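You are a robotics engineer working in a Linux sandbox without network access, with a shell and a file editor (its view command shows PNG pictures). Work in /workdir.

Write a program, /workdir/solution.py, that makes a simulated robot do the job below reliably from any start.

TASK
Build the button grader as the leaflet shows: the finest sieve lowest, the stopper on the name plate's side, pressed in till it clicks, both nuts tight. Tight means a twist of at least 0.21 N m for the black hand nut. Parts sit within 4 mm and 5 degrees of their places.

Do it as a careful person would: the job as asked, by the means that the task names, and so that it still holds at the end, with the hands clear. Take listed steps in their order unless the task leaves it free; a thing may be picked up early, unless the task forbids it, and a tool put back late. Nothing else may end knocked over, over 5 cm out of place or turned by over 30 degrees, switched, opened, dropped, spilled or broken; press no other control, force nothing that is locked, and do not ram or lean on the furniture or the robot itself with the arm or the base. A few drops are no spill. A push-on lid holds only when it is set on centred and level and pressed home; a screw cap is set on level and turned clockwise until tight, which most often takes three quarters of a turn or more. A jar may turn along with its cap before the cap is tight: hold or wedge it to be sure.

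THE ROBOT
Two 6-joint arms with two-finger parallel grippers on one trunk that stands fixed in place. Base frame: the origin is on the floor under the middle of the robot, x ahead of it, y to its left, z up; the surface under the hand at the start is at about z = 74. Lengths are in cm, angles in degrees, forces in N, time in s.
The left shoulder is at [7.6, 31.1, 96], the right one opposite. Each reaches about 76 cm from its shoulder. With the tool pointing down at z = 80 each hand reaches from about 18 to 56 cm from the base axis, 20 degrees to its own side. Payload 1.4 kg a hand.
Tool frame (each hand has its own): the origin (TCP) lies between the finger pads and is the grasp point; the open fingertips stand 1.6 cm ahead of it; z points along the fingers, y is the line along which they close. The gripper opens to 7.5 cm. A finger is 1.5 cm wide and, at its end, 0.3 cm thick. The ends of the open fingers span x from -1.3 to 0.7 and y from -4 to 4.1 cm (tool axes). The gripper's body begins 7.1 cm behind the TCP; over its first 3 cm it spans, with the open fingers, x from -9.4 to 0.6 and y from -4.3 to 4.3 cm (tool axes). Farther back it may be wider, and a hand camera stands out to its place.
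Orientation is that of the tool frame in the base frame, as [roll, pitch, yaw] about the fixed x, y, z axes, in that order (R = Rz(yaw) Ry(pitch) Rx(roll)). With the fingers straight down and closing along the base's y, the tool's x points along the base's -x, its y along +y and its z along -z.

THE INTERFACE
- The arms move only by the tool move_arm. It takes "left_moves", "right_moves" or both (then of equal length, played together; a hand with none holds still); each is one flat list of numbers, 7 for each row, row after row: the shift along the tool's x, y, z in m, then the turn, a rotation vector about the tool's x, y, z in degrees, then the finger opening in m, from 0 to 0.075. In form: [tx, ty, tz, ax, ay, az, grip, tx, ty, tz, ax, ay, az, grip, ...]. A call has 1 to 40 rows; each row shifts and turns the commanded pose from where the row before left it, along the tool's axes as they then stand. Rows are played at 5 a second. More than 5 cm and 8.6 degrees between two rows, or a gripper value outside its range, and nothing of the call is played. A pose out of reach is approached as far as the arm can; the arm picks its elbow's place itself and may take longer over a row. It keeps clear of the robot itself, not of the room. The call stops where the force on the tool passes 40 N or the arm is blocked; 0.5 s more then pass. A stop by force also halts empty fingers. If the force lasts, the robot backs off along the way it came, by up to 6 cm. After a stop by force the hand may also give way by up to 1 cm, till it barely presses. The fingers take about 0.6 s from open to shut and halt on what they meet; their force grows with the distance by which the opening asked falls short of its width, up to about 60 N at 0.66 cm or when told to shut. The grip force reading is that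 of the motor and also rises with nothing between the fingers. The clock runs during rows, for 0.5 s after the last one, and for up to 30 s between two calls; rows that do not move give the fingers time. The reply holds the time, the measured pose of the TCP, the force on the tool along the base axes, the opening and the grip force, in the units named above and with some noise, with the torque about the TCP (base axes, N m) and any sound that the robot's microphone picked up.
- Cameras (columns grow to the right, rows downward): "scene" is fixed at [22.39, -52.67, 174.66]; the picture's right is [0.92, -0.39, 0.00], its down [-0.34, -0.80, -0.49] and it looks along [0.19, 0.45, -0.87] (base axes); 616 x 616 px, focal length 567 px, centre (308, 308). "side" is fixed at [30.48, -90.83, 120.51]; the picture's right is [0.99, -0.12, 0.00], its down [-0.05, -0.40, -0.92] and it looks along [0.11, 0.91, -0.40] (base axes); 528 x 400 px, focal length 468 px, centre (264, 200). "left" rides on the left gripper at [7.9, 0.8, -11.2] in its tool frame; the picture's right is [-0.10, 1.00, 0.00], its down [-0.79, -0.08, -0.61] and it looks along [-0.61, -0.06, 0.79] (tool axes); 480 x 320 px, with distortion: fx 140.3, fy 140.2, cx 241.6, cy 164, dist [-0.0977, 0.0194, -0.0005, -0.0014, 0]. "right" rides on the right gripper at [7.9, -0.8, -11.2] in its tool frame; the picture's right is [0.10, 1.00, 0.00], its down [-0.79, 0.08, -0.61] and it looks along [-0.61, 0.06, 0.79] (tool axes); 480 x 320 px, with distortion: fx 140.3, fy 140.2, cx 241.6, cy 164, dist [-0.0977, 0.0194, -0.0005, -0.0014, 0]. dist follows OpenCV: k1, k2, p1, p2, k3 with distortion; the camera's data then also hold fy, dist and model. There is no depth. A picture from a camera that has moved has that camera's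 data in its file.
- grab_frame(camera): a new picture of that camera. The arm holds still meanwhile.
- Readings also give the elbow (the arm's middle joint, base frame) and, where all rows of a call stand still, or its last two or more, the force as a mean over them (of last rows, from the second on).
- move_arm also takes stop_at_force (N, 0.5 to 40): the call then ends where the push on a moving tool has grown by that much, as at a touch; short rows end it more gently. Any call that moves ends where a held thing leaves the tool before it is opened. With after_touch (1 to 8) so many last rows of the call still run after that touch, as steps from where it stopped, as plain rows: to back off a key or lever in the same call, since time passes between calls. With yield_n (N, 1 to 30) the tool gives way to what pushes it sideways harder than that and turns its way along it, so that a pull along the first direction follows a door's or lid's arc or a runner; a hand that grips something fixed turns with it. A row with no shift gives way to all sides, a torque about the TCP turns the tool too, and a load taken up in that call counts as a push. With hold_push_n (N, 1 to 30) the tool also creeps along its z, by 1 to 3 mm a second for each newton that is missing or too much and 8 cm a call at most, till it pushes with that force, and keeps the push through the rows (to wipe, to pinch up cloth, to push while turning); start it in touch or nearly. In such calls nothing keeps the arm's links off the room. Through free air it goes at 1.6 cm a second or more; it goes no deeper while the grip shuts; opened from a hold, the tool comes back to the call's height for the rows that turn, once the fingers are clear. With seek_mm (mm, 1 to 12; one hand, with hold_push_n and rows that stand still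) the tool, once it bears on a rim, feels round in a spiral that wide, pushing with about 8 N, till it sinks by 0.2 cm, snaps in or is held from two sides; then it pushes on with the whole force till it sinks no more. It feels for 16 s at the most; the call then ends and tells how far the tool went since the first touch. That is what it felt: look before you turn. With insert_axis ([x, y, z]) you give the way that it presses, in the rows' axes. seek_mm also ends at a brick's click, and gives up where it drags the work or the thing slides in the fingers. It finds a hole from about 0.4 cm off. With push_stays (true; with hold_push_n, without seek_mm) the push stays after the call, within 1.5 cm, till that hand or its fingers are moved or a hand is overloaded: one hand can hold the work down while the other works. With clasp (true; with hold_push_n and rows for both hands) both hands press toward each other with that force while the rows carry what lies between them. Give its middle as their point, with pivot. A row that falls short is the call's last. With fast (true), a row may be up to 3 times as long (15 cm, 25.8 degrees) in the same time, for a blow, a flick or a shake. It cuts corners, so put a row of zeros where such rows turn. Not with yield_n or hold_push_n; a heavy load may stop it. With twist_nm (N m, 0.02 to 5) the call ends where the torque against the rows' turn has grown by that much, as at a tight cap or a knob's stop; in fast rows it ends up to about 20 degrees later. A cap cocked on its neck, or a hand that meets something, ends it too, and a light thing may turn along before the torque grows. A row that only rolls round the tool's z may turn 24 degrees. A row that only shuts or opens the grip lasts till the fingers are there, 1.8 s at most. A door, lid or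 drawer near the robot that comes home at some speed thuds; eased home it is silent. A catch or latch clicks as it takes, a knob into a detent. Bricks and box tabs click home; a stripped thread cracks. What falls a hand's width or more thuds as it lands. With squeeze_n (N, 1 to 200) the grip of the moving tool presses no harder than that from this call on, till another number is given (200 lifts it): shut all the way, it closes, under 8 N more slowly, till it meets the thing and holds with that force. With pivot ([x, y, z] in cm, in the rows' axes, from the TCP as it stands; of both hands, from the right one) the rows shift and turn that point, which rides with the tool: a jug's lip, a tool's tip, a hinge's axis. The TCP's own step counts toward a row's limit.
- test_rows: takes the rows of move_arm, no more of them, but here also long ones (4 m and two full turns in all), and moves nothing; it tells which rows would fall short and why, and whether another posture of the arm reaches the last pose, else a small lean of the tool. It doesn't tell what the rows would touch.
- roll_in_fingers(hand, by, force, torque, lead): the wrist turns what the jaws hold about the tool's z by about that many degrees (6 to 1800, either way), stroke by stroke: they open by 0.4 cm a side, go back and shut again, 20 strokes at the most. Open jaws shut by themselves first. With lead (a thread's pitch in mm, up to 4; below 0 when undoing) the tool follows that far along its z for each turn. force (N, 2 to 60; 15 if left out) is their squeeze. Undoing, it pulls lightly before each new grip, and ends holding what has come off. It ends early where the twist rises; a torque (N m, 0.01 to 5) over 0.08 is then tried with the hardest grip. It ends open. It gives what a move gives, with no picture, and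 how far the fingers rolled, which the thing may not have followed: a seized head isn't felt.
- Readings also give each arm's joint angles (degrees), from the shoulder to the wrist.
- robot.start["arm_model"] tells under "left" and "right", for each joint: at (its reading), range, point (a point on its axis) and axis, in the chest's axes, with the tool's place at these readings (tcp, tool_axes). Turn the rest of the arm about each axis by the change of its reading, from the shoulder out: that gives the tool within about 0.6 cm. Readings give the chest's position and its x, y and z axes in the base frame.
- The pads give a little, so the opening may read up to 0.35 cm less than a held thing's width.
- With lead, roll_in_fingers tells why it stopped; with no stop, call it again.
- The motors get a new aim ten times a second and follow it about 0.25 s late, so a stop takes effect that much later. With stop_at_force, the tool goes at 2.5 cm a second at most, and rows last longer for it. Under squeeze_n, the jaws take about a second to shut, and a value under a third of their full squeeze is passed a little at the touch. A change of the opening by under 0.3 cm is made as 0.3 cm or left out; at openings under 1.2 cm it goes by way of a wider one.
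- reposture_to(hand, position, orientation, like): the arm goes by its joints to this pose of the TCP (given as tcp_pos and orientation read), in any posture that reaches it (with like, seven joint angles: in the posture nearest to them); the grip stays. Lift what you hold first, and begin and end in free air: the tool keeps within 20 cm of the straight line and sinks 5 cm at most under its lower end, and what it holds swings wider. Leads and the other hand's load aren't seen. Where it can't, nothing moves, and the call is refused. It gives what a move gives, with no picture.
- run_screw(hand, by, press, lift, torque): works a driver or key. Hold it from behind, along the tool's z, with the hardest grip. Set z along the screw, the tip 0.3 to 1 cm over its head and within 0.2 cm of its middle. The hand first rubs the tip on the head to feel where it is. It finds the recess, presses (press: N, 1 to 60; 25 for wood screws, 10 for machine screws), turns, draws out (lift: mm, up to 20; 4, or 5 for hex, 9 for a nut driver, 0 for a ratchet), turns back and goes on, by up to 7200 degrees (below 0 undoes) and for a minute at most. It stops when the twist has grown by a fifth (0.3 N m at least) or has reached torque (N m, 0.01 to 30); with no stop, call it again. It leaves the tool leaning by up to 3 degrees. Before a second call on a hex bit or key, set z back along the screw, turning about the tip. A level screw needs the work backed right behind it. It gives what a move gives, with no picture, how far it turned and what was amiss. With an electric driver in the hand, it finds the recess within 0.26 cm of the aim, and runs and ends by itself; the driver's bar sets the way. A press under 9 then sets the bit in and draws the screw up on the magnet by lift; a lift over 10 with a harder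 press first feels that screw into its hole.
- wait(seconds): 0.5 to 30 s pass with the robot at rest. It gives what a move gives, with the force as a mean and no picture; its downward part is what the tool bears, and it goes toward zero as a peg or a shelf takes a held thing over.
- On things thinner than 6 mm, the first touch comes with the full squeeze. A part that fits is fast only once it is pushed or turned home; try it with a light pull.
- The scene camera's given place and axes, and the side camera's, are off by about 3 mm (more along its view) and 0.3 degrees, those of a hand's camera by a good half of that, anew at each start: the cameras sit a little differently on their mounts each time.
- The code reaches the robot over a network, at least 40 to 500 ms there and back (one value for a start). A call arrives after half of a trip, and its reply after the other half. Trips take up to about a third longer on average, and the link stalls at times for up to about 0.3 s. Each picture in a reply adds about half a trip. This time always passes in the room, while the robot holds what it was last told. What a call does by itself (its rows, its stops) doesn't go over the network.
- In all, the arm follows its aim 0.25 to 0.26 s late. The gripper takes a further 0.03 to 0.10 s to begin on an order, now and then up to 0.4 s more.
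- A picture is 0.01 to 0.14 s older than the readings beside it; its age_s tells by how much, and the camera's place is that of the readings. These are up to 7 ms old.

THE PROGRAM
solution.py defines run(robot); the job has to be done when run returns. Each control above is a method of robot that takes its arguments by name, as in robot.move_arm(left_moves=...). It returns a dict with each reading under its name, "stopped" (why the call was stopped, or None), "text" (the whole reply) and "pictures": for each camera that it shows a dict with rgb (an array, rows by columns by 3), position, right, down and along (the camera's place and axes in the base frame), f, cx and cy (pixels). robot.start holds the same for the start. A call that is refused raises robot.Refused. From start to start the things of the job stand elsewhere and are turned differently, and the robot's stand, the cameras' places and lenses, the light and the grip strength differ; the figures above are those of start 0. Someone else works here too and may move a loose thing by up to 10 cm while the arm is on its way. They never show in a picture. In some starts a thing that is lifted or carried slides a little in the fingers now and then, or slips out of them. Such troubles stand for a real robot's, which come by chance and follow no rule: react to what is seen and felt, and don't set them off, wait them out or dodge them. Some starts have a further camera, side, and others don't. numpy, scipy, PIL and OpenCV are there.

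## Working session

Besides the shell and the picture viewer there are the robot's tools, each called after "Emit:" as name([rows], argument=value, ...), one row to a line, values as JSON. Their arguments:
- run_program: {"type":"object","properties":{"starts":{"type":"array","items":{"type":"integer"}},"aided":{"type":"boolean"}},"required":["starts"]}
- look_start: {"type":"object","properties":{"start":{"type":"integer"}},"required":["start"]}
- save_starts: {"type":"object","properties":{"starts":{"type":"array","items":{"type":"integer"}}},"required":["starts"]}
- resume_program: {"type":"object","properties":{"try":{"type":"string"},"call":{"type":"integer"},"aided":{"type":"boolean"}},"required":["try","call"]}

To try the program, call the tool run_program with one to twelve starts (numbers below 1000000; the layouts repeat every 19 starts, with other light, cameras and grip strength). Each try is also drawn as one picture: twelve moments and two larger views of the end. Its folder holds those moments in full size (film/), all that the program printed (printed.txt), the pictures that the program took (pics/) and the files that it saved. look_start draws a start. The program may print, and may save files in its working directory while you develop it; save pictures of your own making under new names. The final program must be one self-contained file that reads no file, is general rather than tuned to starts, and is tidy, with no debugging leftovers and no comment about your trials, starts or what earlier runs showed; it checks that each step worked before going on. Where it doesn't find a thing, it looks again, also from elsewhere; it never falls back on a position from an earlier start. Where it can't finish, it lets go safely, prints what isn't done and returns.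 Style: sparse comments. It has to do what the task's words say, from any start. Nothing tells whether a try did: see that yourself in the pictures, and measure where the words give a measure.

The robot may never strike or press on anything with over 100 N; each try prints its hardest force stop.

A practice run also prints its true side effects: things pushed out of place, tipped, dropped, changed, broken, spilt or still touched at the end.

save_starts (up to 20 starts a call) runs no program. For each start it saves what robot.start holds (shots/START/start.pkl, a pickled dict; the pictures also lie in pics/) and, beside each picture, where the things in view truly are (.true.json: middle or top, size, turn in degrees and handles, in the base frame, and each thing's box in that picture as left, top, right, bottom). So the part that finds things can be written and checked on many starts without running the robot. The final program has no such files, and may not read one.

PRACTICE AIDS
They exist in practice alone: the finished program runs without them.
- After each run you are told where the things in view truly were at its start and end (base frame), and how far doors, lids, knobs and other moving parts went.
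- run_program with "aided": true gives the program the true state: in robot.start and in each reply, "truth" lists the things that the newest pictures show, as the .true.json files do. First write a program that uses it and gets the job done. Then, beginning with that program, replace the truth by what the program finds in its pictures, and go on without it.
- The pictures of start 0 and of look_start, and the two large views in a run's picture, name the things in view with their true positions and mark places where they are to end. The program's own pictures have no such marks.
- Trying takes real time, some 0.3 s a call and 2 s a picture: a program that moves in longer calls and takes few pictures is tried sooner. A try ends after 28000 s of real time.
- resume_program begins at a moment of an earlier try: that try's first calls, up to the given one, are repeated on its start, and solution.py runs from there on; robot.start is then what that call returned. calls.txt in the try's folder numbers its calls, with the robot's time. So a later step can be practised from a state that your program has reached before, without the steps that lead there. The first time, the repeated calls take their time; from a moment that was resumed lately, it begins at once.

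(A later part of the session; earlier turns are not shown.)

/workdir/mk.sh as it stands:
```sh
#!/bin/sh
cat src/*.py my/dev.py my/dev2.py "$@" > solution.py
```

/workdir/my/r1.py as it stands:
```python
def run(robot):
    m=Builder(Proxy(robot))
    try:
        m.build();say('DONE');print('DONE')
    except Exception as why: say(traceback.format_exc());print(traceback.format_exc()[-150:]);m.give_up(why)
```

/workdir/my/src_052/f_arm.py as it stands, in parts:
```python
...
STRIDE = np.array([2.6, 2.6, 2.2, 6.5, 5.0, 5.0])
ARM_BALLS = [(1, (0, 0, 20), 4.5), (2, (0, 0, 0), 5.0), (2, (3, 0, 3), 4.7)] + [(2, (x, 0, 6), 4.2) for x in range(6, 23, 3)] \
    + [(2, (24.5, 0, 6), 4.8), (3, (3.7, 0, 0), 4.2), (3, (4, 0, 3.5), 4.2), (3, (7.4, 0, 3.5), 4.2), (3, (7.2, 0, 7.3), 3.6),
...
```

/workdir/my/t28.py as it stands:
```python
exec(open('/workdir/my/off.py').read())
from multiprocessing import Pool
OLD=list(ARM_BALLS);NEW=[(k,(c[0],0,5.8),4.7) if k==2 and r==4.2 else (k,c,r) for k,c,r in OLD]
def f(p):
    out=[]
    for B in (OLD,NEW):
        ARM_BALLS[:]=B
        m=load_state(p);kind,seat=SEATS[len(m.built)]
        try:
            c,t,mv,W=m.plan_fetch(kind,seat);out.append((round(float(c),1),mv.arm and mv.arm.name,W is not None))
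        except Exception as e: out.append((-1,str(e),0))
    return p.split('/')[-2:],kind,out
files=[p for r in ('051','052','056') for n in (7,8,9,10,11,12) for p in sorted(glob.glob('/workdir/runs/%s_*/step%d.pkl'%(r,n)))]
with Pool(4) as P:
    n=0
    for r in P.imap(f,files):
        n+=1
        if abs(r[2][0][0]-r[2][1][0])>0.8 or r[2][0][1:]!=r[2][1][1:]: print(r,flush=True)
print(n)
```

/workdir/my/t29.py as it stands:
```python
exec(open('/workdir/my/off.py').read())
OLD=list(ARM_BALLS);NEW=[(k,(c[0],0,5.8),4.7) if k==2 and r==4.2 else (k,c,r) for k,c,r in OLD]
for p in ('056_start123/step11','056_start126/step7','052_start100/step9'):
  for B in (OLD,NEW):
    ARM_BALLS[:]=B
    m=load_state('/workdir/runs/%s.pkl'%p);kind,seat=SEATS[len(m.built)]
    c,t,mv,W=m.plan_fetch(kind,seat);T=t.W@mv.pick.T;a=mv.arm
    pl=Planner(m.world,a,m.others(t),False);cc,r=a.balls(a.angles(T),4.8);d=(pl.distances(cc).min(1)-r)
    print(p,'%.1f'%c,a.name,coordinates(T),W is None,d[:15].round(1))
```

```bash
cd /workdir && export OMP_NUM_THREADS=1 OPENBLAS_NUM_THREADS=1 && sed -i 's/(k,(c\[0\],0,5.8),4.7)/(k,(c[0],0,6),5.0)/; s/Pool(4)/Pool(2)/' my/t28.py my/t29.py && python3 my/t29.py | head -2 && timeout 500 python3 my/t28.py; sed -i 's/\[(2, (x, 0, 6), 4.2) for x in range(6, 23, 3)\]/[(2, (x, 0, 6), 5.0) for x in range(6, 23, 3)]/' src/f_arm.py; grep -n "ARM_BALLS =" -A2 src/f_arm.py
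```

```text
056_start123/step11 3.5 left [55.29 -2.38 76.1   0.   35.05  0.  ] True [ 9.7 10.2  9.8 10.1  7.4  4.9  2.7  1.4  1.2  1.7  3.4  6.2  7.7 11.2  5.4]
056_start123/step11 3.8 left [55.3  -2.5  76.1  10.01 35.05 -0.01] True [10.2  8.7  8.6  8.4  5.9  3.6  1.9  1.2  1.5  3.2  4.8  7.6  8.9 12.5  6.5]
180
13:ARM_BALLS = [(1, (0, 0, 20), 4.5), (2, (0, 0, 0), 5.0), (2, (3, 0, 3), 4.7)] + [(2, (x, 0, 6), 5.0) for x in range(6, 23, 3)] \
14-    + [(2, (24.5, 0, 6), 4.8), (3, (3.7, 0, 0), 4.2), (3, (4, 0, 3.5), 4.2), (3, (7.4, 0, 3.5), 4.2), (3, (7.2, 0, 7.3), 3.6),
15-       (4, (0, 0, 0), 4.2)]
```

```bash
cd /workdir && ./mk.sh my/r1.py && python3 -c "import solution"; rm -f log.txt; rm -rf my/src_057; cp -r src my/src_057; df -h /workdir | tail -1
```

```text
/dev/vda        252G   42G   40G  51% /
```

Emit:
run_program(starts=[146,147,148,149,150,151,152,153,154,155,156,157], aided=true)

```text
start 146: the program ran to its end; ended at 1519 s after 763 calls; force stops 0; side effects: none; picture: runs/057_start146/film.png
truly, at the start (base frame, cm): grader base middle [49.8, 10.8, 86.4], turned -91.0 degrees; white catch pan middle [61.2, 55.5, 75.5], turned -24.0 degrees; red sieve middle [63.2, -10.8, 75.5], turned 171.0 degrees; yellow sieve middle [42.6, 35.0, 75.5], turned -118.0 degrees; green sieve middle [70.4, -26.6, 75.5], turned -112.0 degrees; blue sieve middle [40.3, 55.2, 75.5], turned -123.0 degrees; black sieve middle [34.7, -11.7, 75.5], turned -103.0 degrees; wooden lid middle [59.5, 33.8, 75.5], turned -92.0 degrees; cross bar middle [34.6, 12.5, 74.6], turned 98.0 degrees; rubber buffer middle [50.2, -39.4, 74.5], turned -145.0 degrees; rubber buffer middle [44.7, -23.4, 74.5], turned -23.0 degrees; orange stopper middle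 [36.8, -29.7, 75.1], turned -23.0 degrees; black hand nut middle [32.4, -40.6, 74.8], turned -7.0 degrees; black hand nut middle [51.6, -19.4, 74.8], turned -16.0 degrees
truly, at the end (base frame, cm): grader base middle [41.8, 2.9, 86.4], turned -110.0 degrees; white catch pan middle [41.9, 3.0, 78.8], turned 160.0 degrees; red sieve middle [42.0, 3.0, 81.3], turned 160.0 degrees; yellow sieve middle [41.9, 3.0, 83.8], turned 161.0 degrees; green sieve middle [41.9, 3.0, 86.3], turned -19.0 degrees; blue sieve middle [41.8, 2.9, 88.8], turned 71.0 degrees; black sieve middle [41.8, 3.0, 91.3], turned -109.0 degrees; wooden lid middle [41.9, 3.0, 93.8], turned -109.0 degrees; cross bar middle [41.8, 3.0, 96.1], turned 70.0 degrees; rubber buffer middle [44.9, 11.5, 97.2], turned -87.0 degrees; rubber buffer middle [38.7, -5.8, 97.2], turned 36.0 degrees; orange stopper middle [39.0, 4.0, 93.9], turned -44.0 degrees; black hand nut middle [44.9, 11.6, 98.5], turned 76.0 degrees; black hand nut middle [38.7, -5.7, 98.5], turned 27.0 degrees
DONE

start 147: the program ran to its end; ended at 1595 s after 729 calls; force stops 0; side effects: none; picture: runs/057_start147/film.png
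truly, at the start (base frame, cm): grader base middle [51.9, 5.6, 86.4], turned -91.0 degrees; white catch pan middle [63.2, 44.8, 75.5], turned -40.0 degrees; red sieve middle [61.8, -13.9, 75.5], turned 83.0 degrees; yellow sieve middle [38.2, 29.0, 75.5], turned 80.0 degrees; green sieve middle [66.6, -40.4, 75.5], turned -103.0 degrees; blue sieve middle [44.6, 44.8, 75.5], turned -10.0 degrees; black sieve middle [36.5, -18.8, 75.5], turned -41.0 degrees; wooden lid middle [57.3, 26.1, 75.5], turned -99.0 degrees; cross bar middle [33.9, 9.9, 74.6], turned -74.0 degrees; rubber buffer middle [31.3, -45.1, 74.5], turned 53.0 degrees; rubber buffer middle [51.1, -26.5, 74.5], turned 136.0 degrees; orange stopper middle [37.4, -5.1, 75.1], turned -168.0 degrees; black hand nut middle [43.9, -31.1, 74.8], turned 62.0 degrees; black hand nut middle [47.1, -41.9, 74.8], turned -134.0 degrees
truly, at the end (base frame, cm): grader base middle [38.8, -6.3, 86.4], turned -86.0 degrees; white catch pan middle [38.9, -6.3, 78.8], turned -86.0 degrees; red sieve middle [38.9, -6.2, 81.3], turned 94.0 degrees; yellow sieve middle [39.0, -6.1, 83.8], turned 4.0 degrees; green sieve middle [38.9, -6.1, 86.3], turned 4.0 degrees; blue sieve middle [38.8, -6.2, 88.8], turned -86.0 degrees; black sieve middle [38.8, -6.2, 91.3], turned 5.0 degrees; wooden lid middle [38.7, -6.1, 93.8], turned -85.0 degrees; cross bar middle [38.7, -6.2, 96.1], turned -86.0 degrees; rubber buffer middle [38.1, 2.9, 97.2], turned 180.0 degrees; rubber buffer middle [39.4, -15.5, 97.2], turned -147.0 degrees; orange stopper middle [35.7, -6.4, 93.9], turned 155.0 degrees; black hand nut middle [39.5, -15.5, 98.5], turned 111.0 degrees; black hand nut middle [38.1, 2.9, 98.5], turned -65.0 degrees
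Setback: the bar is not where it was
DONE

start 148: the program ran to its end; ended at 682 s after 415 calls; force stops 0; side effects: none; picture: runs/057_start148/film.png
truly, at the start (base frame, cm): grader base middle [53.1, 8.4, 86.4], turned -94.0 degrees; white catch pan middle [58.4, 49.7, 75.5], turned 86.0 degrees; red sieve middle [49.7, -13.7, 75.5], turned -64.0 degrees; yellow sieve middle [39.5, 31.3, 75.5], turned 9.0 degrees; green sieve middle [64.6, -34.5, 75.5], turned 77.0 degrees; blue sieve middle [41.7, 48.7, 75.5], turned 72.0 degrees; black sieve middle [33.5, -11.7, 75.5], turned -82.0 degrees; wooden lid middle [57.5, 32.4, 75.5], turned -106.0 degrees; cross bar middle [35.5, 13.7, 74.6], turned -131.0 degrees; rubber buffer middle [63.7, -5.1, 74.5], turned 171.0 degrees; rubber buffer middle [34.9, -24.7, 74.5], turned -20.0 degrees; orange stopper middle [35.9, -37.7, 75.1], turned -153.0 degrees; black hand nut middle [42.0, -42.3, 74.8], turned 101.0 degrees; black hand nut middle [51.0, -41.0, 74.8], turned 18.0 degrees
truly, at the end (base frame, cm): grader base middle [44.2, 3.7, 86.4], turned -110.0 degrees; white catch pan middle [44.3, 3.7, 78.8], turned -20.0 degrees; red sieve middle [44.4, 3.7, 81.3], turned -20.0 degrees; yellow sieve middle [44.3, 3.7, 83.8], turned -110.0 degrees; green sieve middle [44.2, 3.7, 86.3], turned 160.0 degrees; blue sieve middle [44.2, 3.7, 88.8], turned -20.0 degrees; black sieve middle [44.1, 3.7, 91.3], turned -110.0 degrees; wooden lid middle [44.0, 3.7, 93.8], turned -110.0 degrees; cross bar middle [34.9, 12.1, 75.1], turned -133.0 degrees; rubber buffer middle [63.7, -5.1, 74.5], turned 171.0 degrees; rubber buffer middle [34.9, -24.7, 74.5], turned -20.0 degrees; orange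 stopper middle [41.2, 4.7, 93.9], turned 177.0 degrees; black hand nut middle [42.0, -42.3, 74.8], turned 101.0 degrees; black hand nut middle [51.0, -41.0, 74.8], turned 18.0 degrees
Setback: the red is not where it was
Setback: a move was stopped: stopped in row 6 (right hand): the held thing left the tool; the commanded pose is now the measured one
Setback: found no way to bring the bar to its seat
Setback: found no way to bring the bar to its seat
Setback: found no way to bring the bar to its seat
Setback: found no way to bring the bar to its seat
Setback: found no way to bring the bar to its seat
 line 1641, in fetch
    raise Trouble(f"found no way to bring the {kind} to its seat")
<run_path>.Trouble: found no way to bring the bar to its seat

Stopped: found no way to bring the bar to its seat
Not done: fitting bar, buffer, buffer, nut, nut

start 149: the program ran to its end; ended at 1445 s after 679 calls; force stops 0; side effects: none; picture: runs/057_start149/film.png
truly, at the start (base frame, cm): grader base middle [48.7, 4.8, 86.4], turned -88.0 degrees; white catch pan middle [59.8, 45.6, 75.5], turned 23.0 degrees; red sieve middle [53.1, -16.7, 75.5], turned -169.0 degrees; yellow sieve middle [34.2, 28.2, 75.5], turned -137.0 degrees; green sieve middle [52.8, -37.8, 75.5], turned -32.0 degrees; blue sieve middle [32.4, 49.5, 75.5], turned -20.0 degrees; black sieve middle [37.4, -16.1, 75.5], turned -96.0 degrees; wooden lid middle [53.3, 26.1, 75.5], turned -101.0 degrees; cross bar middle [32.0, 5.1, 74.6], turned 94.0 degrees; rubber buffer middle [40.7, -48.6, 74.5], turned -178.0 degrees; rubber buffer middle [25.4, -13.3, 74.5], turned 52.0 degrees; orange stopper middle [34.8, -38.2, 75.1], turned 153.0 degrees; black hand nut middle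 [37.5, -26.0, 74.8], turned -111.0 degrees; black hand nut middle [30.1, -30.4, 74.8], turned 27.0 degrees
truly, at the end (base frame, cm): grader base middle [43.1, 0.8, 86.4], turned -100.0 degrees; white catch pan middle [43.2, 0.9, 78.8], turned -100.0 degrees; red sieve middle [43.3, 0.9, 81.3], turned -100.0 degrees; yellow sieve middle [43.2, 0.9, 83.8], turned 170.0 degrees; green sieve middle [43.1, 0.8, 86.3], turned 79.0 degrees; blue sieve middle [43.0, 0.8, 88.8], turned 170.0 degrees; black sieve middle [43.1, 0.8, 91.3], turned -101.0 degrees; wooden lid middle [43.1, 0.8, 93.8], turned -101.0 degrees; cross bar middle [43.0, 0.9, 96.1], turned 80.0 degrees; rubber buffer middle [41.4, -8.3, 97.2], turned -67.0 degrees; rubber buffer middle [44.7, 9.9, 97.2], turned 60.0 degrees; orange stopper middle [40.2, 1.4, 93.9], turned 162.0 degrees; black hand nut middle [41.4, -8.2, 98.5], turned -59.0 degrees; black hand nut middle [44.8, 9.9, 98.5], turned 99.0 degrees
DONE

start 150: the program ran to its end; ended at 1535 s after 685 calls; force stops 0; side effects: none; picture: runs/057_start150/film.png
truly, at the start (base frame, cm): grader base middle [47.5, 14.9, 86.4], turned 87.0 degrees; white catch pan middle [52.2, 56.1, 75.5], turned -69.0 degrees; red sieve middle [48.8, -7.2, 75.5], turned 7.0 degrees; yellow sieve middle [25.9, 34.9, 75.5], turned 62.0 degrees; green sieve middle [53.0, -23.1, 75.5], turned -127.0 degrees; blue sieve middle [34.0, 55.9, 75.5], turned 35.0 degrees; black sieve middle [33.9, -9.1, 75.5], turned -91.0 degrees; wooden lid middle [42.5, 36.2, 75.5], turned -103.0 degrees; cross bar middle [30.5, 13.4, 74.6], turned -104.0 degrees; rubber buffer middle [39.4, -22.3, 74.5], turned 76.0 degrees; rubber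 buffer middle [40.2, -34.0, 74.5], turned 32.0 degrees; orange stopper middle [39.7, -28.0, 75.1], turned 136.0 degrees; black hand nut middle [19.7, 9.7, 74.8], turned 1.0 degrees; black hand nut middle [21.6, -21.1, 74.8], turned 147.0 degrees; leaflet middle [74.3, 8.3, 87.3], turned -88.0 degrees
truly, at the end (base frame, cm): grader base middle [42.1, 3.9, 86.4], turned 78.0 degrees; white catch pan middle [42.1, 4.0, 78.8], turned 168.0 degrees; red sieve middle [42.1, 4.0, 81.3], turned -12.0 degrees; yellow sieve middle [42.1, 4.1, 83.8], turned -102.0 degrees; green sieve middle [42.1, 4.1, 86.3], turned -102.0 degrees; blue sieve middle [42.1, 4.0, 88.8], turned -102.0 degrees; black sieve middle [42.0, 3.9, 91.3], turned -102.0 degrees; wooden lid middle [42.0, 3.9, 93.8], turned 78.0 degrees; cross bar middle [42.2, 4.0, 96.1], turned -102.0 degrees; rubber buffer middle [44.1, 12.9, 97.2], turned 55.0 degrees; rubber buffer middle [40.0, -5.1, 97.2], turned 115.0 degrees; orange stopper middle [45.0, 3.2, 93.9], turned -156.0 degrees; black hand nut middle [40.1, -5.1, 98.5], turned 39.0 degrees; black hand nut middle [44.1, 12.9, 98.5], turned -123.0 degrees
Setback: the lid is not where it was
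Setback: the nut is not where it was
DONE

start 151: the program ran to its end; ended at 1568 s after 699 calls; force stops 0; side effects: none; picture: runs/057_start151/film.png
truly, at the start (base frame, cm): grader base middle [49.3, 3.9, 86.4], turned -97.0 degrees; white catch pan middle [56.8, 50.1, 75.5], turned -112.0 degrees; red sieve middle [58.3, -17.7, 75.5], turned -85.0 degrees; yellow sieve middle [37.4, 26.1, 75.5], turned 23.0 degrees; green sieve middle [63.2, -33.1, 75.5], turned -111.0 degrees; blue sieve middle [35.7, 43.4, 75.5], turned -157.0 degrees; black sieve middle [43.4, -17.7, 75.5], turned -93.0 degrees; wooden lid middle [60.6, 31.6, 75.5], turned 175.0 degrees; cross bar middle [34.3, 4.9, 74.6], turned -71.0 degrees; rubber buffer middle [30.1, -30.2, 74.5], turned 154.0 degrees; rubber buffer middle [61.4, -44.0, 74.5], turned 168.0 degrees; orange stopper middle [30.4, -22.7, 75.1], turned 78.0 degrees; black hand nut middle [42.8, -30.7, 74.8], turned 123.0 degrees; black hand nut middle [32.7, -14.5, 74.8], turned -165.0 degrees
truly, at the end (base frame, cm): grader base middle [42.1, -2.2, 86.4], turned -82.0 degrees; white catch pan middle [42.1, -2.2, 78.8], turned -172.0 degrees; red sieve middle [42.2, -2.1, 81.3], turned 8.0 degrees; yellow sieve middle [42.2, -2.0, 83.8], turned -82.0 degrees; green sieve middle [42.2, -2.0, 86.3], turned -82.0 degrees; blue sieve middle [42.2, -2.1, 88.8], turned 98.0 degrees; black sieve middle [42.2, -2.2, 91.3], turned -82.0 degrees; wooden lid middle [42.2, -2.1, 93.8], turned -82.0 degrees; cross bar middle [42.1, -2.2, 96.1], turned -82.0 degrees; rubber buffer middle [40.8, 6.9, 97.2], turned -177.0 degrees; rubber buffer middle [43.3, -11.3, 97.2], turned -103.0 degrees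; orange stopper middle [39.2, -2.6, 93.9], turned 36.0 degrees; black hand nut middle [43.4, -11.3, 98.5], turned 171.0 degrees; black hand nut middle [40.9, 6.9, 98.5], turned 165.0 degrees
DONE

start 152: the program ran to its end; ended at 1522 s after 663 calls; force stops 0; side effects: none; picture: runs/057_start152/film.png
truly, at the start (base frame, cm): grader base middle [49.3, 14.6, 86.4], turned -84.0 degrees; white catch pan middle [64.0, 55.2, 75.5], turned 103.0 degrees; red sieve middle [60.8, -7.0, 75.5], turned 95.0 degrees; yellow sieve middle [45.7, 37.6, 75.5], turned -83.0 degrees; green sieve middle [72.7, -22.5, 75.5], turned 113.0 degrees; blue sieve middle [47.1, 53.7, 75.5], turned -122.0 degrees; black sieve middle [44.1, -6.2, 75.5], turned -91.0 degrees; wooden lid middle [60.6, 34.5, 75.5], turned -94.0 degrees; cross bar middle [29.7, 25.6, 74.6], turned 92.0 degrees; rubber buffer middle [38.4, -40.3, 74.5], turned -65.0 degrees; rubber buffer middle [30.8, -2.6, 74.5], turned 49.0 degrees; orange stopper middle [33.0, -22.9, 75.1], turned -157.0 degrees; black hand nut middle [33.2, -12.1, 74.8], turned -123.0 degrees; black hand nut middle [48.9, -21.3, 74.8], turned -140.0 degrees
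truly, at the end (base frame, cm): grader base middle [41.9, -3.8, 86.4], turned -80.0 degrees; white catch pan middle [41.9, -3.8, 78.8], turned 10.0 degrees; red sieve middle [41.9, -3.8, 81.3], turned -169.0 degrees; yellow sieve middle [41.8, -3.8, 83.8], turned -169.0 degrees; green sieve middle [41.8, -3.9, 86.3], turned -169.0 degrees; blue sieve middle [41.7, -4.0, 88.8], turned 101.0 degrees; black sieve middle [41.8, -3.9, 91.3], turned -79.0 degrees; wooden lid middle [41.8, -4.0, 93.8], turned -79.0 degrees; cross bar middle [41.8, -3.7, 96.1], turned 100.0 degrees; rubber buffer middle [43.5, -13.0, 97.2], turned 37.0 degrees; rubber buffer middle [40.2, 5.3, 97.2], turned 106.0 degrees; orange stopper middle [38.9, -4.6, 93.9], turned -167.0 degrees; black hand nut middle [40.2, 5.2, 98.5], turned -80.0 degrees; black hand nut middle [43.6, -12.9, 98.5], turned -101.0 degrees
DONE

start 153: the program ran to its end; ended at 1471 s after 697 calls; force stops 0; side effects: none; picture: runs/057_start153/film.png
truly, at the start (base frame, cm): grader base middle [45.1, 9.4, 86.4], turned 177.0 degrees; white catch pan middle [54.7, 48.4, 75.5], turned -120.0 degrees; red sieve middle [50.5, -8.3, 75.5], turned 109.0 degrees; yellow sieve middle [31.0, 32.3, 75.5], turned 70.0 degrees; green sieve middle [36.2, -28.8, 75.5], turned 170.0 degrees; blue sieve middle [35.6, 56.3, 75.5], turned 83.0 degrees; black sieve middle [27.1, -13.8, 75.5], turned 165.0 degrees; wooden lid middle [49.1, 26.3, 75.5], turned -66.0 degrees; cross bar middle [23.2, 7.0, 74.6], turned 112.0 degrees; rubber buffer middle [32.0, -39.1, 74.5], turned 179.0 degrees; rubber buffer middle [49.9, -23.9, 74.5], turned 158.0 degrees; orange stopper middle [37.6, -7.7,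 75.1], turned 22.0 degrees; black hand nut middle [20.9, -26.5, 74.8], turned 179.0 degrees; black hand nut middle [22.1, -32.1, 74.8], turned 153.0 degrees
truly, at the end (base frame, cm): grader base middle [35.2, 1.7, 86.4], turned -160.0 degrees; white catch pan middle [35.3, 1.8, 78.8], turned -160.0 degrees; red sieve middle [35.3, 1.8, 81.3], turned -160.0 degrees; yellow sieve middle [35.3, 1.8, 83.8], turned 110.0 degrees; green sieve middle [35.3, 1.9, 86.3], turned -159.0 degrees; blue sieve middle [35.2, 1.9, 88.8], turned 21.0 degrees; black sieve middle [35.2, 1.8, 91.3], turned -69.0 degrees; wooden lid middle [35.1, 1.8, 93.8], turned -160.0 degrees; cross bar middle [35.2, 1.6, 96.1], turned 20.0 degrees; rubber buffer middle [43.8, 4.9, 97.2], turned -102.0 degrees; rubber buffer middle [26.5, -1.5, 97.2], turned 166.0 degrees; orange stopper middle [34.1, 4.6, 93.9], turned 22.0 degrees; black hand nut middle [43.9, 4.9, 98.5], turned -151.0 degrees; black hand nut middle [26.6, -1.5, 98.5], turned -113.0 degrees
DONE

start 154: the program ran to its end; ended at 1347 s after 655 calls; force stops 0; side effects: none; picture: runs/057_start154/film.png
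truly, at the start (base frame, cm): grader base middle [43.4, 12.6, 86.4], turned -172.0 degrees; white catch pan middle [47.8, 63.7, 75.5], turned -179.0 degrees; red sieve middle [47.4, -4.4, 75.5], turned -98.0 degrees; yellow sieve middle [34.2, 33.6, 75.5], turned 0.0 degrees; green sieve middle [41.1, -29.1, 75.5], turned -178.0 degrees; blue sieve middle [30.8, 53.0, 75.5], turned 104.0 degrees; black sieve middle [28.5, -5.4, 75.5], turned -74.0 degrees; wooden lid middle [49.7, 38.9, 75.5], turned 78.0 degrees; cross bar middle [26.7, 15.5, 74.6], turned -86.0 degrees; rubber buffer middle [61.7, -10.5, 74.5], turned -121.0 degrees; rubber buffer middle [39.6, -18.0, 74.5], turned -171.0 degrees; orange stopper middle [18.1, -2.2, 75.1], turned 82.0 degrees; black hand nut middle [21.1, 15.4, 74.8], turned -172.0 degrees; black hand nut middle [24.0, -17.8, 74.8], turned 116.0 degrees
truly, at the end (base frame, cm): grader base middle [34.6, 2.9, 86.4], turned -143.0 degrees; white catch pan middle [34.6, 3.1, 78.8], turned -143.0 degrees; red sieve middle [34.6, 3.1, 81.3], turned -53.0 degrees; yellow sieve middle [34.6, 3.1, 83.8], turned 37.0 degrees; green sieve middle [34.6, 3.1, 86.3], turned -143.0 degrees; blue sieve middle [34.6, 3.1, 88.8], turned 126.0 degrees; black sieve middle [34.6, 3.1, 91.3], turned 36.0 degrees; wooden lid middle [34.5, 3.1, 93.8], turned -144.0 degrees; cross bar middle [34.6, 3.0, 96.1], turned -143.0 degrees; rubber buffer middle [41.9, 8.5, 97.2], turned -108.0 degrees; rubber buffer middle [27.1, -2.6, 97.2], turned -153.0 degrees; orange stopper middle [32.7, 5.5, 93.9], turned -112.0 degrees; black hand nut middle [41.9, 8.5, 98.5], turned 147.0 degrees; black hand nut middle [27.2, -2.6, 98.5], turned 167.0 degrees
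DONE

start 155: the program ran to its end; ended at 1369 s after 638 calls; force stops 0; side effects: none; picture: runs/057_start155/film.png
truly, at the start (base frame, cm): grader base middle [45.7, 6.4, 86.4], turned -90.0 degrees; white catch pan middle [59.8, 42.5, 75.5], turned -62.0 degrees; red sieve middle [59.4, -15.9, 75.5], turned 171.0 degrees; yellow sieve middle [34.6, 30.9, 75.5], turned -76.0 degrees; green sieve middle [56.6, -39.0, 75.5], turned -39.0 degrees; blue sieve middle [34.0, 47.2, 75.5], turned 167.0 degrees; black sieve middle [37.3, -16.2, 75.5], turned -11.0 degrees; wooden lid middle [59.8, 26.1, 75.5], turned -84.0 degrees; cross bar middle [30.2, 10.8, 74.6], turned -63.0 degrees; rubber buffer middle [40.6, -27.4, 74.5], turned -148.0 degrees; rubber buffer middle [32.6, -33.6, 74.5], turned 17.0 degrees; orange stopper middle [39.9, -47.0, 75.1], turned -104.0 degrees; black hand nut middle [27.3, -29.6, 74.8], turned -136.0 degrees; black hand nut middle [35.1, -28.1, 74.8], turned 30.0 degrees
truly, at the end (base frame, cm): grader base middle [43.1, -0.1, 86.4], turned -99.0 degrees; white catch pan middle [43.1, -0.1, 78.8], turned 171.0 degrees; red sieve middle [43.1, -0.1, 81.3], turned 171.0 degrees; yellow sieve middle [43.1, -0.1, 83.8], turned 171.0 degrees; green sieve middle [43.1, 0.0, 86.3], turned 81.0 degrees; blue sieve middle [43.0, -0.1, 88.8], turned 80.0 degrees; black sieve middle [43.1, -0.1, 91.3], turned -10.0 degrees; wooden lid middle [43.0, -0.2, 93.8], turned -100.0 degrees; cross bar middle [43.0, -0.1, 96.1], turned -99.0 degrees; rubber buffer middle [41.5, -9.2, 97.2], turned -63.0 degrees; rubber buffer middle [44.5, 8.9, 97.2], turned 145.0 degrees; orange stopper middle [40.1, 0.3,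 93.9], turned -84.0 degrees; black hand nut middle [44.6, 9.0, 98.5], turned -60.0 degrees; black hand nut middle [41.6, -9.2, 98.5], turned 83.0 degrees
Setback: the white is not where it was
DONE

start 156: the program ran to its end; ended at 1531 s after 702 calls; force stops 0; side effects: none; picture: runs/057_start156/film.png
truly, at the start (base frame, cm): grader base middle [58.4, -0.9, 86.4], turned -100.0 degrees; white catch pan middle [68.5, 40.5, 75.5], turned -123.0 degrees; red sieve middle [66.3, -22.6, 75.5], turned 92.0 degrees; yellow sieve middle [44.1, 23.2, 75.5], turned -88.0 degrees; green sieve middle [64.8, -45.3, 75.5], turned 11.0 degrees; blue sieve middle [43.2, 38.4, 75.5], turned -107.0 degrees; black sieve middle [47.0, -21.0, 75.5], turned -90.0 degrees; wooden lid middle [63.7, 21.3, 75.5], turned -155.0 degrees; cross bar middle [40.3, 1.8, 74.6], turned -67.0 degrees; rubber buffer middle [39.7, -29.9, 74.5], turned 104.0 degrees; rubber buffer middle [45.3, -12.0, 74.5], turned 99.0 degrees; orange stopper middle [42.2, -41.5, 75.1], turned -173.0 degrees; black hand nut middle [45.5, -32.0, 74.8], turned -115.0 degrees; black hand nut middle [35.0, -13.4, 74.8], turned -110.0 degrees
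truly, at the end (base frame, cm): grader base middle [45.2, -1.4, 86.4], turned -79.0 degrees; white catch pan middle [45.2, -1.3, 78.8], turned -79.0 degrees; red sieve middle [45.2, -1.2, 81.3], turned -169.0 degrees; yellow sieve middle [45.2, -1.2, 83.8], turned -79.0 degrees; green sieve middle [45.1, -1.3, 86.3], turned 101.0 degrees; blue sieve middle [45.0, -1.4, 88.8], turned -79.0 degrees; black sieve middle [45.1, -1.4, 91.3], turned -79.0 degrees; wooden lid middle [45.1, -1.3, 93.8], turned -79.0 degrees; cross bar middle [45.2, -1.4, 96.1], turned -79.0 degrees; rubber buffer middle [43.3, 7.6, 97.2], turned 177.0 degrees; rubber buffer middle [46.9, -10.4, 97.2], turned 156.0 degrees; orange stopper middle [42.1, -1.9, 93.9], turned -142.0 degrees; black hand nut middle [43.4, 7.6, 98.5], turned -61.0 degrees; black hand nut middle [47.0, -10.4, 98.5], turned -102.0 degrees
Setback: a move was stopped: stopped in row 14 (left hand): the held thing left the tool; the commanded pose is now the measured one
DONE

start 157: the program ran to its end; ended at 1617 s after 773 calls; force stops 0; side effects: none; picture: runs/057_start157/film.png
truly, at the start (base frame, cm): grader base middle [53.3, 16.7, 86.4], turned -91.0 degrees; white catch pan middle [76.0, 49.1, 75.5], turned -130.0 degrees; red sieve middle [62.6, -5.5, 75.5], turned -106.0 degrees; yellow sieve middle [39.1, 39.1, 75.5], turned -96.0 degrees; green sieve middle [47.2, -30.4, 75.5], turned -161.0 degrees; blue sieve middle [38.5, 56.5, 75.5], turned 172.0 degrees; black sieve middle [36.1, -12.6, 75.5], turned -1.0 degrees; wooden lid middle [60.1, 39.3, 75.5], turned -85.0 degrees; cross bar middle [35.5, 18.2, 74.6], turned -81.0 degrees; rubber buffer middle [30.8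, -23.2, 74.5], turned -87.0 degrees; rubber buffer middle [38.4, -0.6, 74.5], turned -131.0 degrees; orange stopper middle [50.7, -1.0, 75.1], turned -151.0 degrees; black hand nut middle [72.9, -25.2, 74.8], turned 9.0 degrees; black hand nut middle [51.5, -15.6, 74.8], turned -37.0 degrees
truly, at the end (base frame, cm): grader base middle [41.9, 8.5, 86.4], turned -112.0 degrees; white catch pan middle [42.0, 8.6, 78.8], turned 158.0 degrees; red sieve middle [42.0, 8.6, 81.3], turned -22.0 degrees; yellow sieve middle [42.0, 8.7, 83.8], turned 158.0 degrees; green sieve middle [42.1, 8.7, 86.3], turned -112.0 degrees; blue sieve middle [42.1, 8.6, 88.8], turned 68.0 degrees; black sieve middle [42.0, 8.6, 91.3], turned -22.0 degrees; wooden lid middle [41.9, 8.6, 93.8], turned -113.0 degrees; cross bar middle [41.8, 8.6, 96.1], turned -112.0 degrees; rubber buffer middle [45.3, 17.0, 97.2], turned 20.0 degrees; rubber buffer middle [38.4, 0.0, 97.2], turned -101.0 degrees; orange stopper middle [39.2, 9.8, 93.9], turned -75.0 degrees; black hand nut middle [45.4, 17.0, 98.5], turned 77.0 degrees; black hand nut middle [38.4, 0.0, 98.5], turned 10.0 degrees
DONE
```

```bash
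cd /workdir; grep -n "== bar" runs/057_start148/log.txt | head -1; awk '/== bar/{f=1} f' runs/057_start148/log.txt | grep -v "reach\|stops so far" | head -36 | cut -c1-220; ls runs/057_start148 | tail -32 | tr '\n' ' '; for d in runs/057_*; do grep -HE "TRAVEL off|leant" $d/log.txt | cut -c1-200; done; diff -r src my/src_057 && echo src-unchanged
```

```text
234: 684 #390 == bar
 684 #390 == bar
 684 #390 pick bar [35.2 12.9 48.6] right 2.6 (30, -2)
 688 #392   sight bar [138. 102.] rel [ -6.45 -11.58   0.03   0.03  -0.01 -21.42] TRUE [ -6.42 -11.6   -0.01] -21.0 0  
 692 #396   sight bar [130. 100.] rel [ -6.44 -11.59   0.03   0.03   0.01 -21.4 ] TRUE [ -6.42 -11.6   -0.01] -21.0 0  
 695 #402   width 2.12
 696 #403   sight bar [99. 66.] rel [ -6.45 -11.51   0.02   0.05   0.06 -21.17] TRUE [ -6.36 -11.47  -0.01] -21.0 0  
 698 #405   sight bar [99. 80.] rel [ -6.06 -11.6    3.55  -0.58  -0.31 -21.09] TRUE [ -6.11 -11.59   3.4 ] -21.0 0 hand [-0.02  0.04  0.01 -0.87  0.39  0.48]
 698 #405 enter
 701 #406 STOPPED stopped in row 6 (right hand): the held thing left the tool; the commanded pose is now the measured one
 701 #406 TEXT stopped in row 6 (right hand): the held thing left the tool; the commanded pose is now the measured one
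 701 #406 TROUBLE a move was stopped: stopped in row 6 (right hand): the held thing left the tool; the commanded pose is now the measured one
 701 #406 STATE rec406
 701 #406 recover
 706 #412 STATE step8_1
 706 #412 == bar
 756 #415 free_fit bar 1.7 [  34.2   11.6 -132.9] z 75.0 lean 83
 756 #415 search []
 756 #415 TROUBLE found no way to bring the bar to its seat
 756 #415 STATE rec415
 756 #415 recover
 756 #415 STATE step8_2
 756 #415 == bar
 756 #415 TROUBLE found no way to bring the bar to its seat
 756 #415 STATE rec415
 756 #415 recover
 756 #415 STATE step8_3
 756 #415 == bar
 756 #415 TROUBLE found no way to bring the bar to its seat
 756 #415 STATE rec415
 756 #415 recover
 756 #415 STATE step8_4
 756 #415 == bar
 757 #415 TROUBLE found no way to bring the bar to its seat
 757 #415 STATE rec415
 757 #415 recover
 757 #415 STATE step8_5
o0386_scene.jpg o0390_right.jpg o0390_scene.jpg o0392_right.jpg o0396_right.jpg o0403_right.jpg o0405_right.jpg o0409_right.jpg o0415_left.jpg o0415_right.jpg o0415_scene.jpg pics printed.txt rec406.pkl rec415.pkl rec59.pkl solution.py step0.pkl step1.pkl step1_1.pkl step2.pkl step3.pkl step4.pkl step5.pkl step6.pkl step7.pkl step8.pkl step8_1.pkl step8_2.pkl step8_3.pkl step8_4.pkl step8_5.pkl src-unchanged
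```

```bash
cd /workdir && cat src/e_find.py
```

```text
# ---------------------------------------------------------------- finding things

# Height of the top face, its paints, and the turn after which it looks the same.
LOOKS = dict({kind: (3.0, (kind,), 90) for kind in TRAYS}, white=(3.0, ("white", "floor"), 90),
             base=(3.3, ("walnut", "frame"), 180), lid=(1.8, ("pine", "handle"), 180), bar=(1.2, ("bar",), 180),
             stopper=(2.1, ("orange",), 1), nut=(1.6, ("nut", "brass"), 1), buffer=(1.0, ("rubber",), 1))


@functools.lru_cache(None)
def stencils(kind, yaw, cell):
    """Seen from above: the weights of each paint of a thing, then of the table round it."""
    n = int((norm(SHAPES[kind].high[:2]) + 1.5) / cell)
    P, eye = grid(np.arange(-n, n + 1) * cell, np.arange(-n, n + 1) * cell, TABLE), np.array([0, 0, 3e3])
    paint = cast(eye, unit(P.reshape(-1, 3) - eye), [Body(flat(0, 0, TABLE, yaw), kind=kind)])[1].reshape(P.shape[:2])
    away = cv2.distanceTransform((paint == 0).astype(np.uint8), cv2.DIST_L2, 3) * cell
    masks = [paint == PAINT[name] for name in LOOKS[kind][1]] + [(away > 0.35) & (away < 1.25)]
    return np.float32([mask[::-1, ::-1] / mask.sum() for mask in masks])


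def resemblance(view, kind, P, cell):
    """For each point of a grid: how much the picture looks like a thing there, at which yaw, and the view's say."""
    _, paints, period = LOOKS[kind]
    tone, shown = view.sample(P)
    size = [fft.next_fast_len(n + 64, True) for n in shown.shape]
    maps = fft.rfft2(np.float32([likeness(tone, PAINT[name]) * shown for name in paints + ("table",)]).round(3), size)
    best, turn = np.zeros((2,) + shown.shape)
    for yaw in range(0, period, 6 if kind == "bar" else 10):
        weights = stencils(kind, yaw, cell)
        n = weights.shape[1] // 2
        *fills, margin = fft.irfft2(maps * fft.rfft2(weights, size), size)[:, n:n + P.shape[0], n:n + P.shape[1]]
        score = fills[0] * (0.5 + fills[-1] if len(fills) > 1 else 1) * (0.15 + margin)
        best, turn = np.maximum(best, score), np.where(score > best, yaw, turn)
    return best, turn, shown * (view.focal[0] / norm(P - view.camera.W[:3, 3])) ** 2


def candidates(views, kind, others, count):
    """Likely places of a kind of thing, each with the view that shows it; those on which the views agree come first."""
    cell = 0.45 if SHAPES[kind].radius > 3 else 0.3
    P = grid(np.arange(10, 92, cell), np.arange(-62, 82, cell), TABLE + LOOKS[kind][0])
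    scores, turns, says = np.stack([resemblance(view, kind, P, cell) for view in views], 1)
    for body in others:
        scores[:, (np.abs(apply(inv(body.W), P)[..., :2]) < body.shape.high[:2] + 0.5).all(-1)] = 0
    agreed = (says * [cv2.dilate(score, np.ones((9, 9))) for score in scores]).sum(0) / (says.sum(0) + 5)
    found = []
    for view, score, turn in zip(views, scores * agreed, turns):
        for _ in range(count):
            k = np.unravel_index(score.argmax(), score.shape)
            if score[k] > 0.003:
                found.append((score[k], view, flat(*P[k][:2], TABLE, turn[k])))
            score[norm(P - P[k]) < 1 + SHAPES[kind].high[1]] = 0
    return [entry[1:] for entry in sorted(found, key=lambda entry: -entry[0])]


def unexplained(view, kind, scene, table):
    """For every other pixel: the depth of the known scene, and how much better a kind of thing suits its colour."""
    tone, P, eye = tones(view.rgb[::2, ::2]) - view.light, view.rays(2), view.camera.W[:3, 3]
    depth, paint, slope = view.expect(P, scene)
    own = np.max([likeness(tone, PAINT[name], s) for name in LOOKS[kind][1] for s in (0, 0.5, 1)], 0)
    own *= lookup(table, eye + unit(P - eye) * depth[..., None]) > 0
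    return depth, cv2.GaussianBlur(own - likeness(tone, paint, slope), (3, 3), 0)


def tumbled(views, kind, still, table, start):
    """Poses at any height and lean in which a thing covers unexplained colour, bred from random ones near the start."""
    shape, random = SHAPES[kind], np.random.default_rng(len(still))
    core = random.uniform(shape.low, shape.high, (3000, 3))
    core = core[np.any([(core @ normals.T < offsets - 0.15).all(1) for normals, offsets, paint in shape.solids
                        if list(PAINTS)[paint] in LOOKS[kind][1]], 0)][:70]
    charts = [(view, *unexplained(view, kind, still, table)) for view in views]

    def worth(places, turns):
        P = places[:, None] + core @ turns.transpose(0, 2, 1)
        total = -20 * np.maximum(TABLE - P[..., 2], 0)
        for view, depth, gain in charts:
            uv = view.project(P)
            v, u = np.moveaxis(np.clip(np.round(uv[..., ::-1] / 2).astype(int), 0, np.array(gain.shape) - 1), -1, 0)
            total += gain[v, u] * view.inside(uv) * (norm(P - view.camera.W[:3, 3]) < depth[v, u] + 0.5)
        return total.mean(1) - 0.1 * np.maximum(norm(places[:, :2] - start[:2]) - 15, 0)

    def turning(count, sigma):
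        return Rotation.from_rotvec(random.normal(0, sigma, (count, 3)), degrees=True).as_matrix()

    places = np.c_[random.normal(start[:2], 8, (30000, 2)), TABLE + np.minimum(random.exponential(5, 30000), 24)]
    turns = turning(30000, (22, 22, 0)) @ turning(30000, (0, 0, 180))
    values = np.concatenate([worth(places[k:k + 3000], turns[k:k + 3000]) for k in range(0, 30000, 3000)])
    best = np.argsort(-values)[:60]
    places, turns, values = places[best], turns[best], values[best]
    for sigma in np.geomspace(2, 0.15, 30):
        near = np.repeat(places, 30, 0) + random.normal(0, sigma * 0.6, (1800, 3))
        turned = turning(1800, 6 * sigma) @ np.repeat(turns, 30, 0)
        brood = worth(near, turned).reshape(60, 30)
        better, child = brood.max(1) > values, np.arange(60) * 30 + brood.argmax(1)
        places[better], turns[better], values[better] = near[child[better]], turned[child[better]], brood.max(1)[better]
    found = []
    for k in np.argsort(-values):
        if all(norm(places[k] - W[:3, 3]) + 0.1 * norm(rotvec(turns[k].T @ W[:3, :3])[:2]) > 2 for W in found):
            found.append(pose(places[k], turns[k]))
    return found[:5]
```

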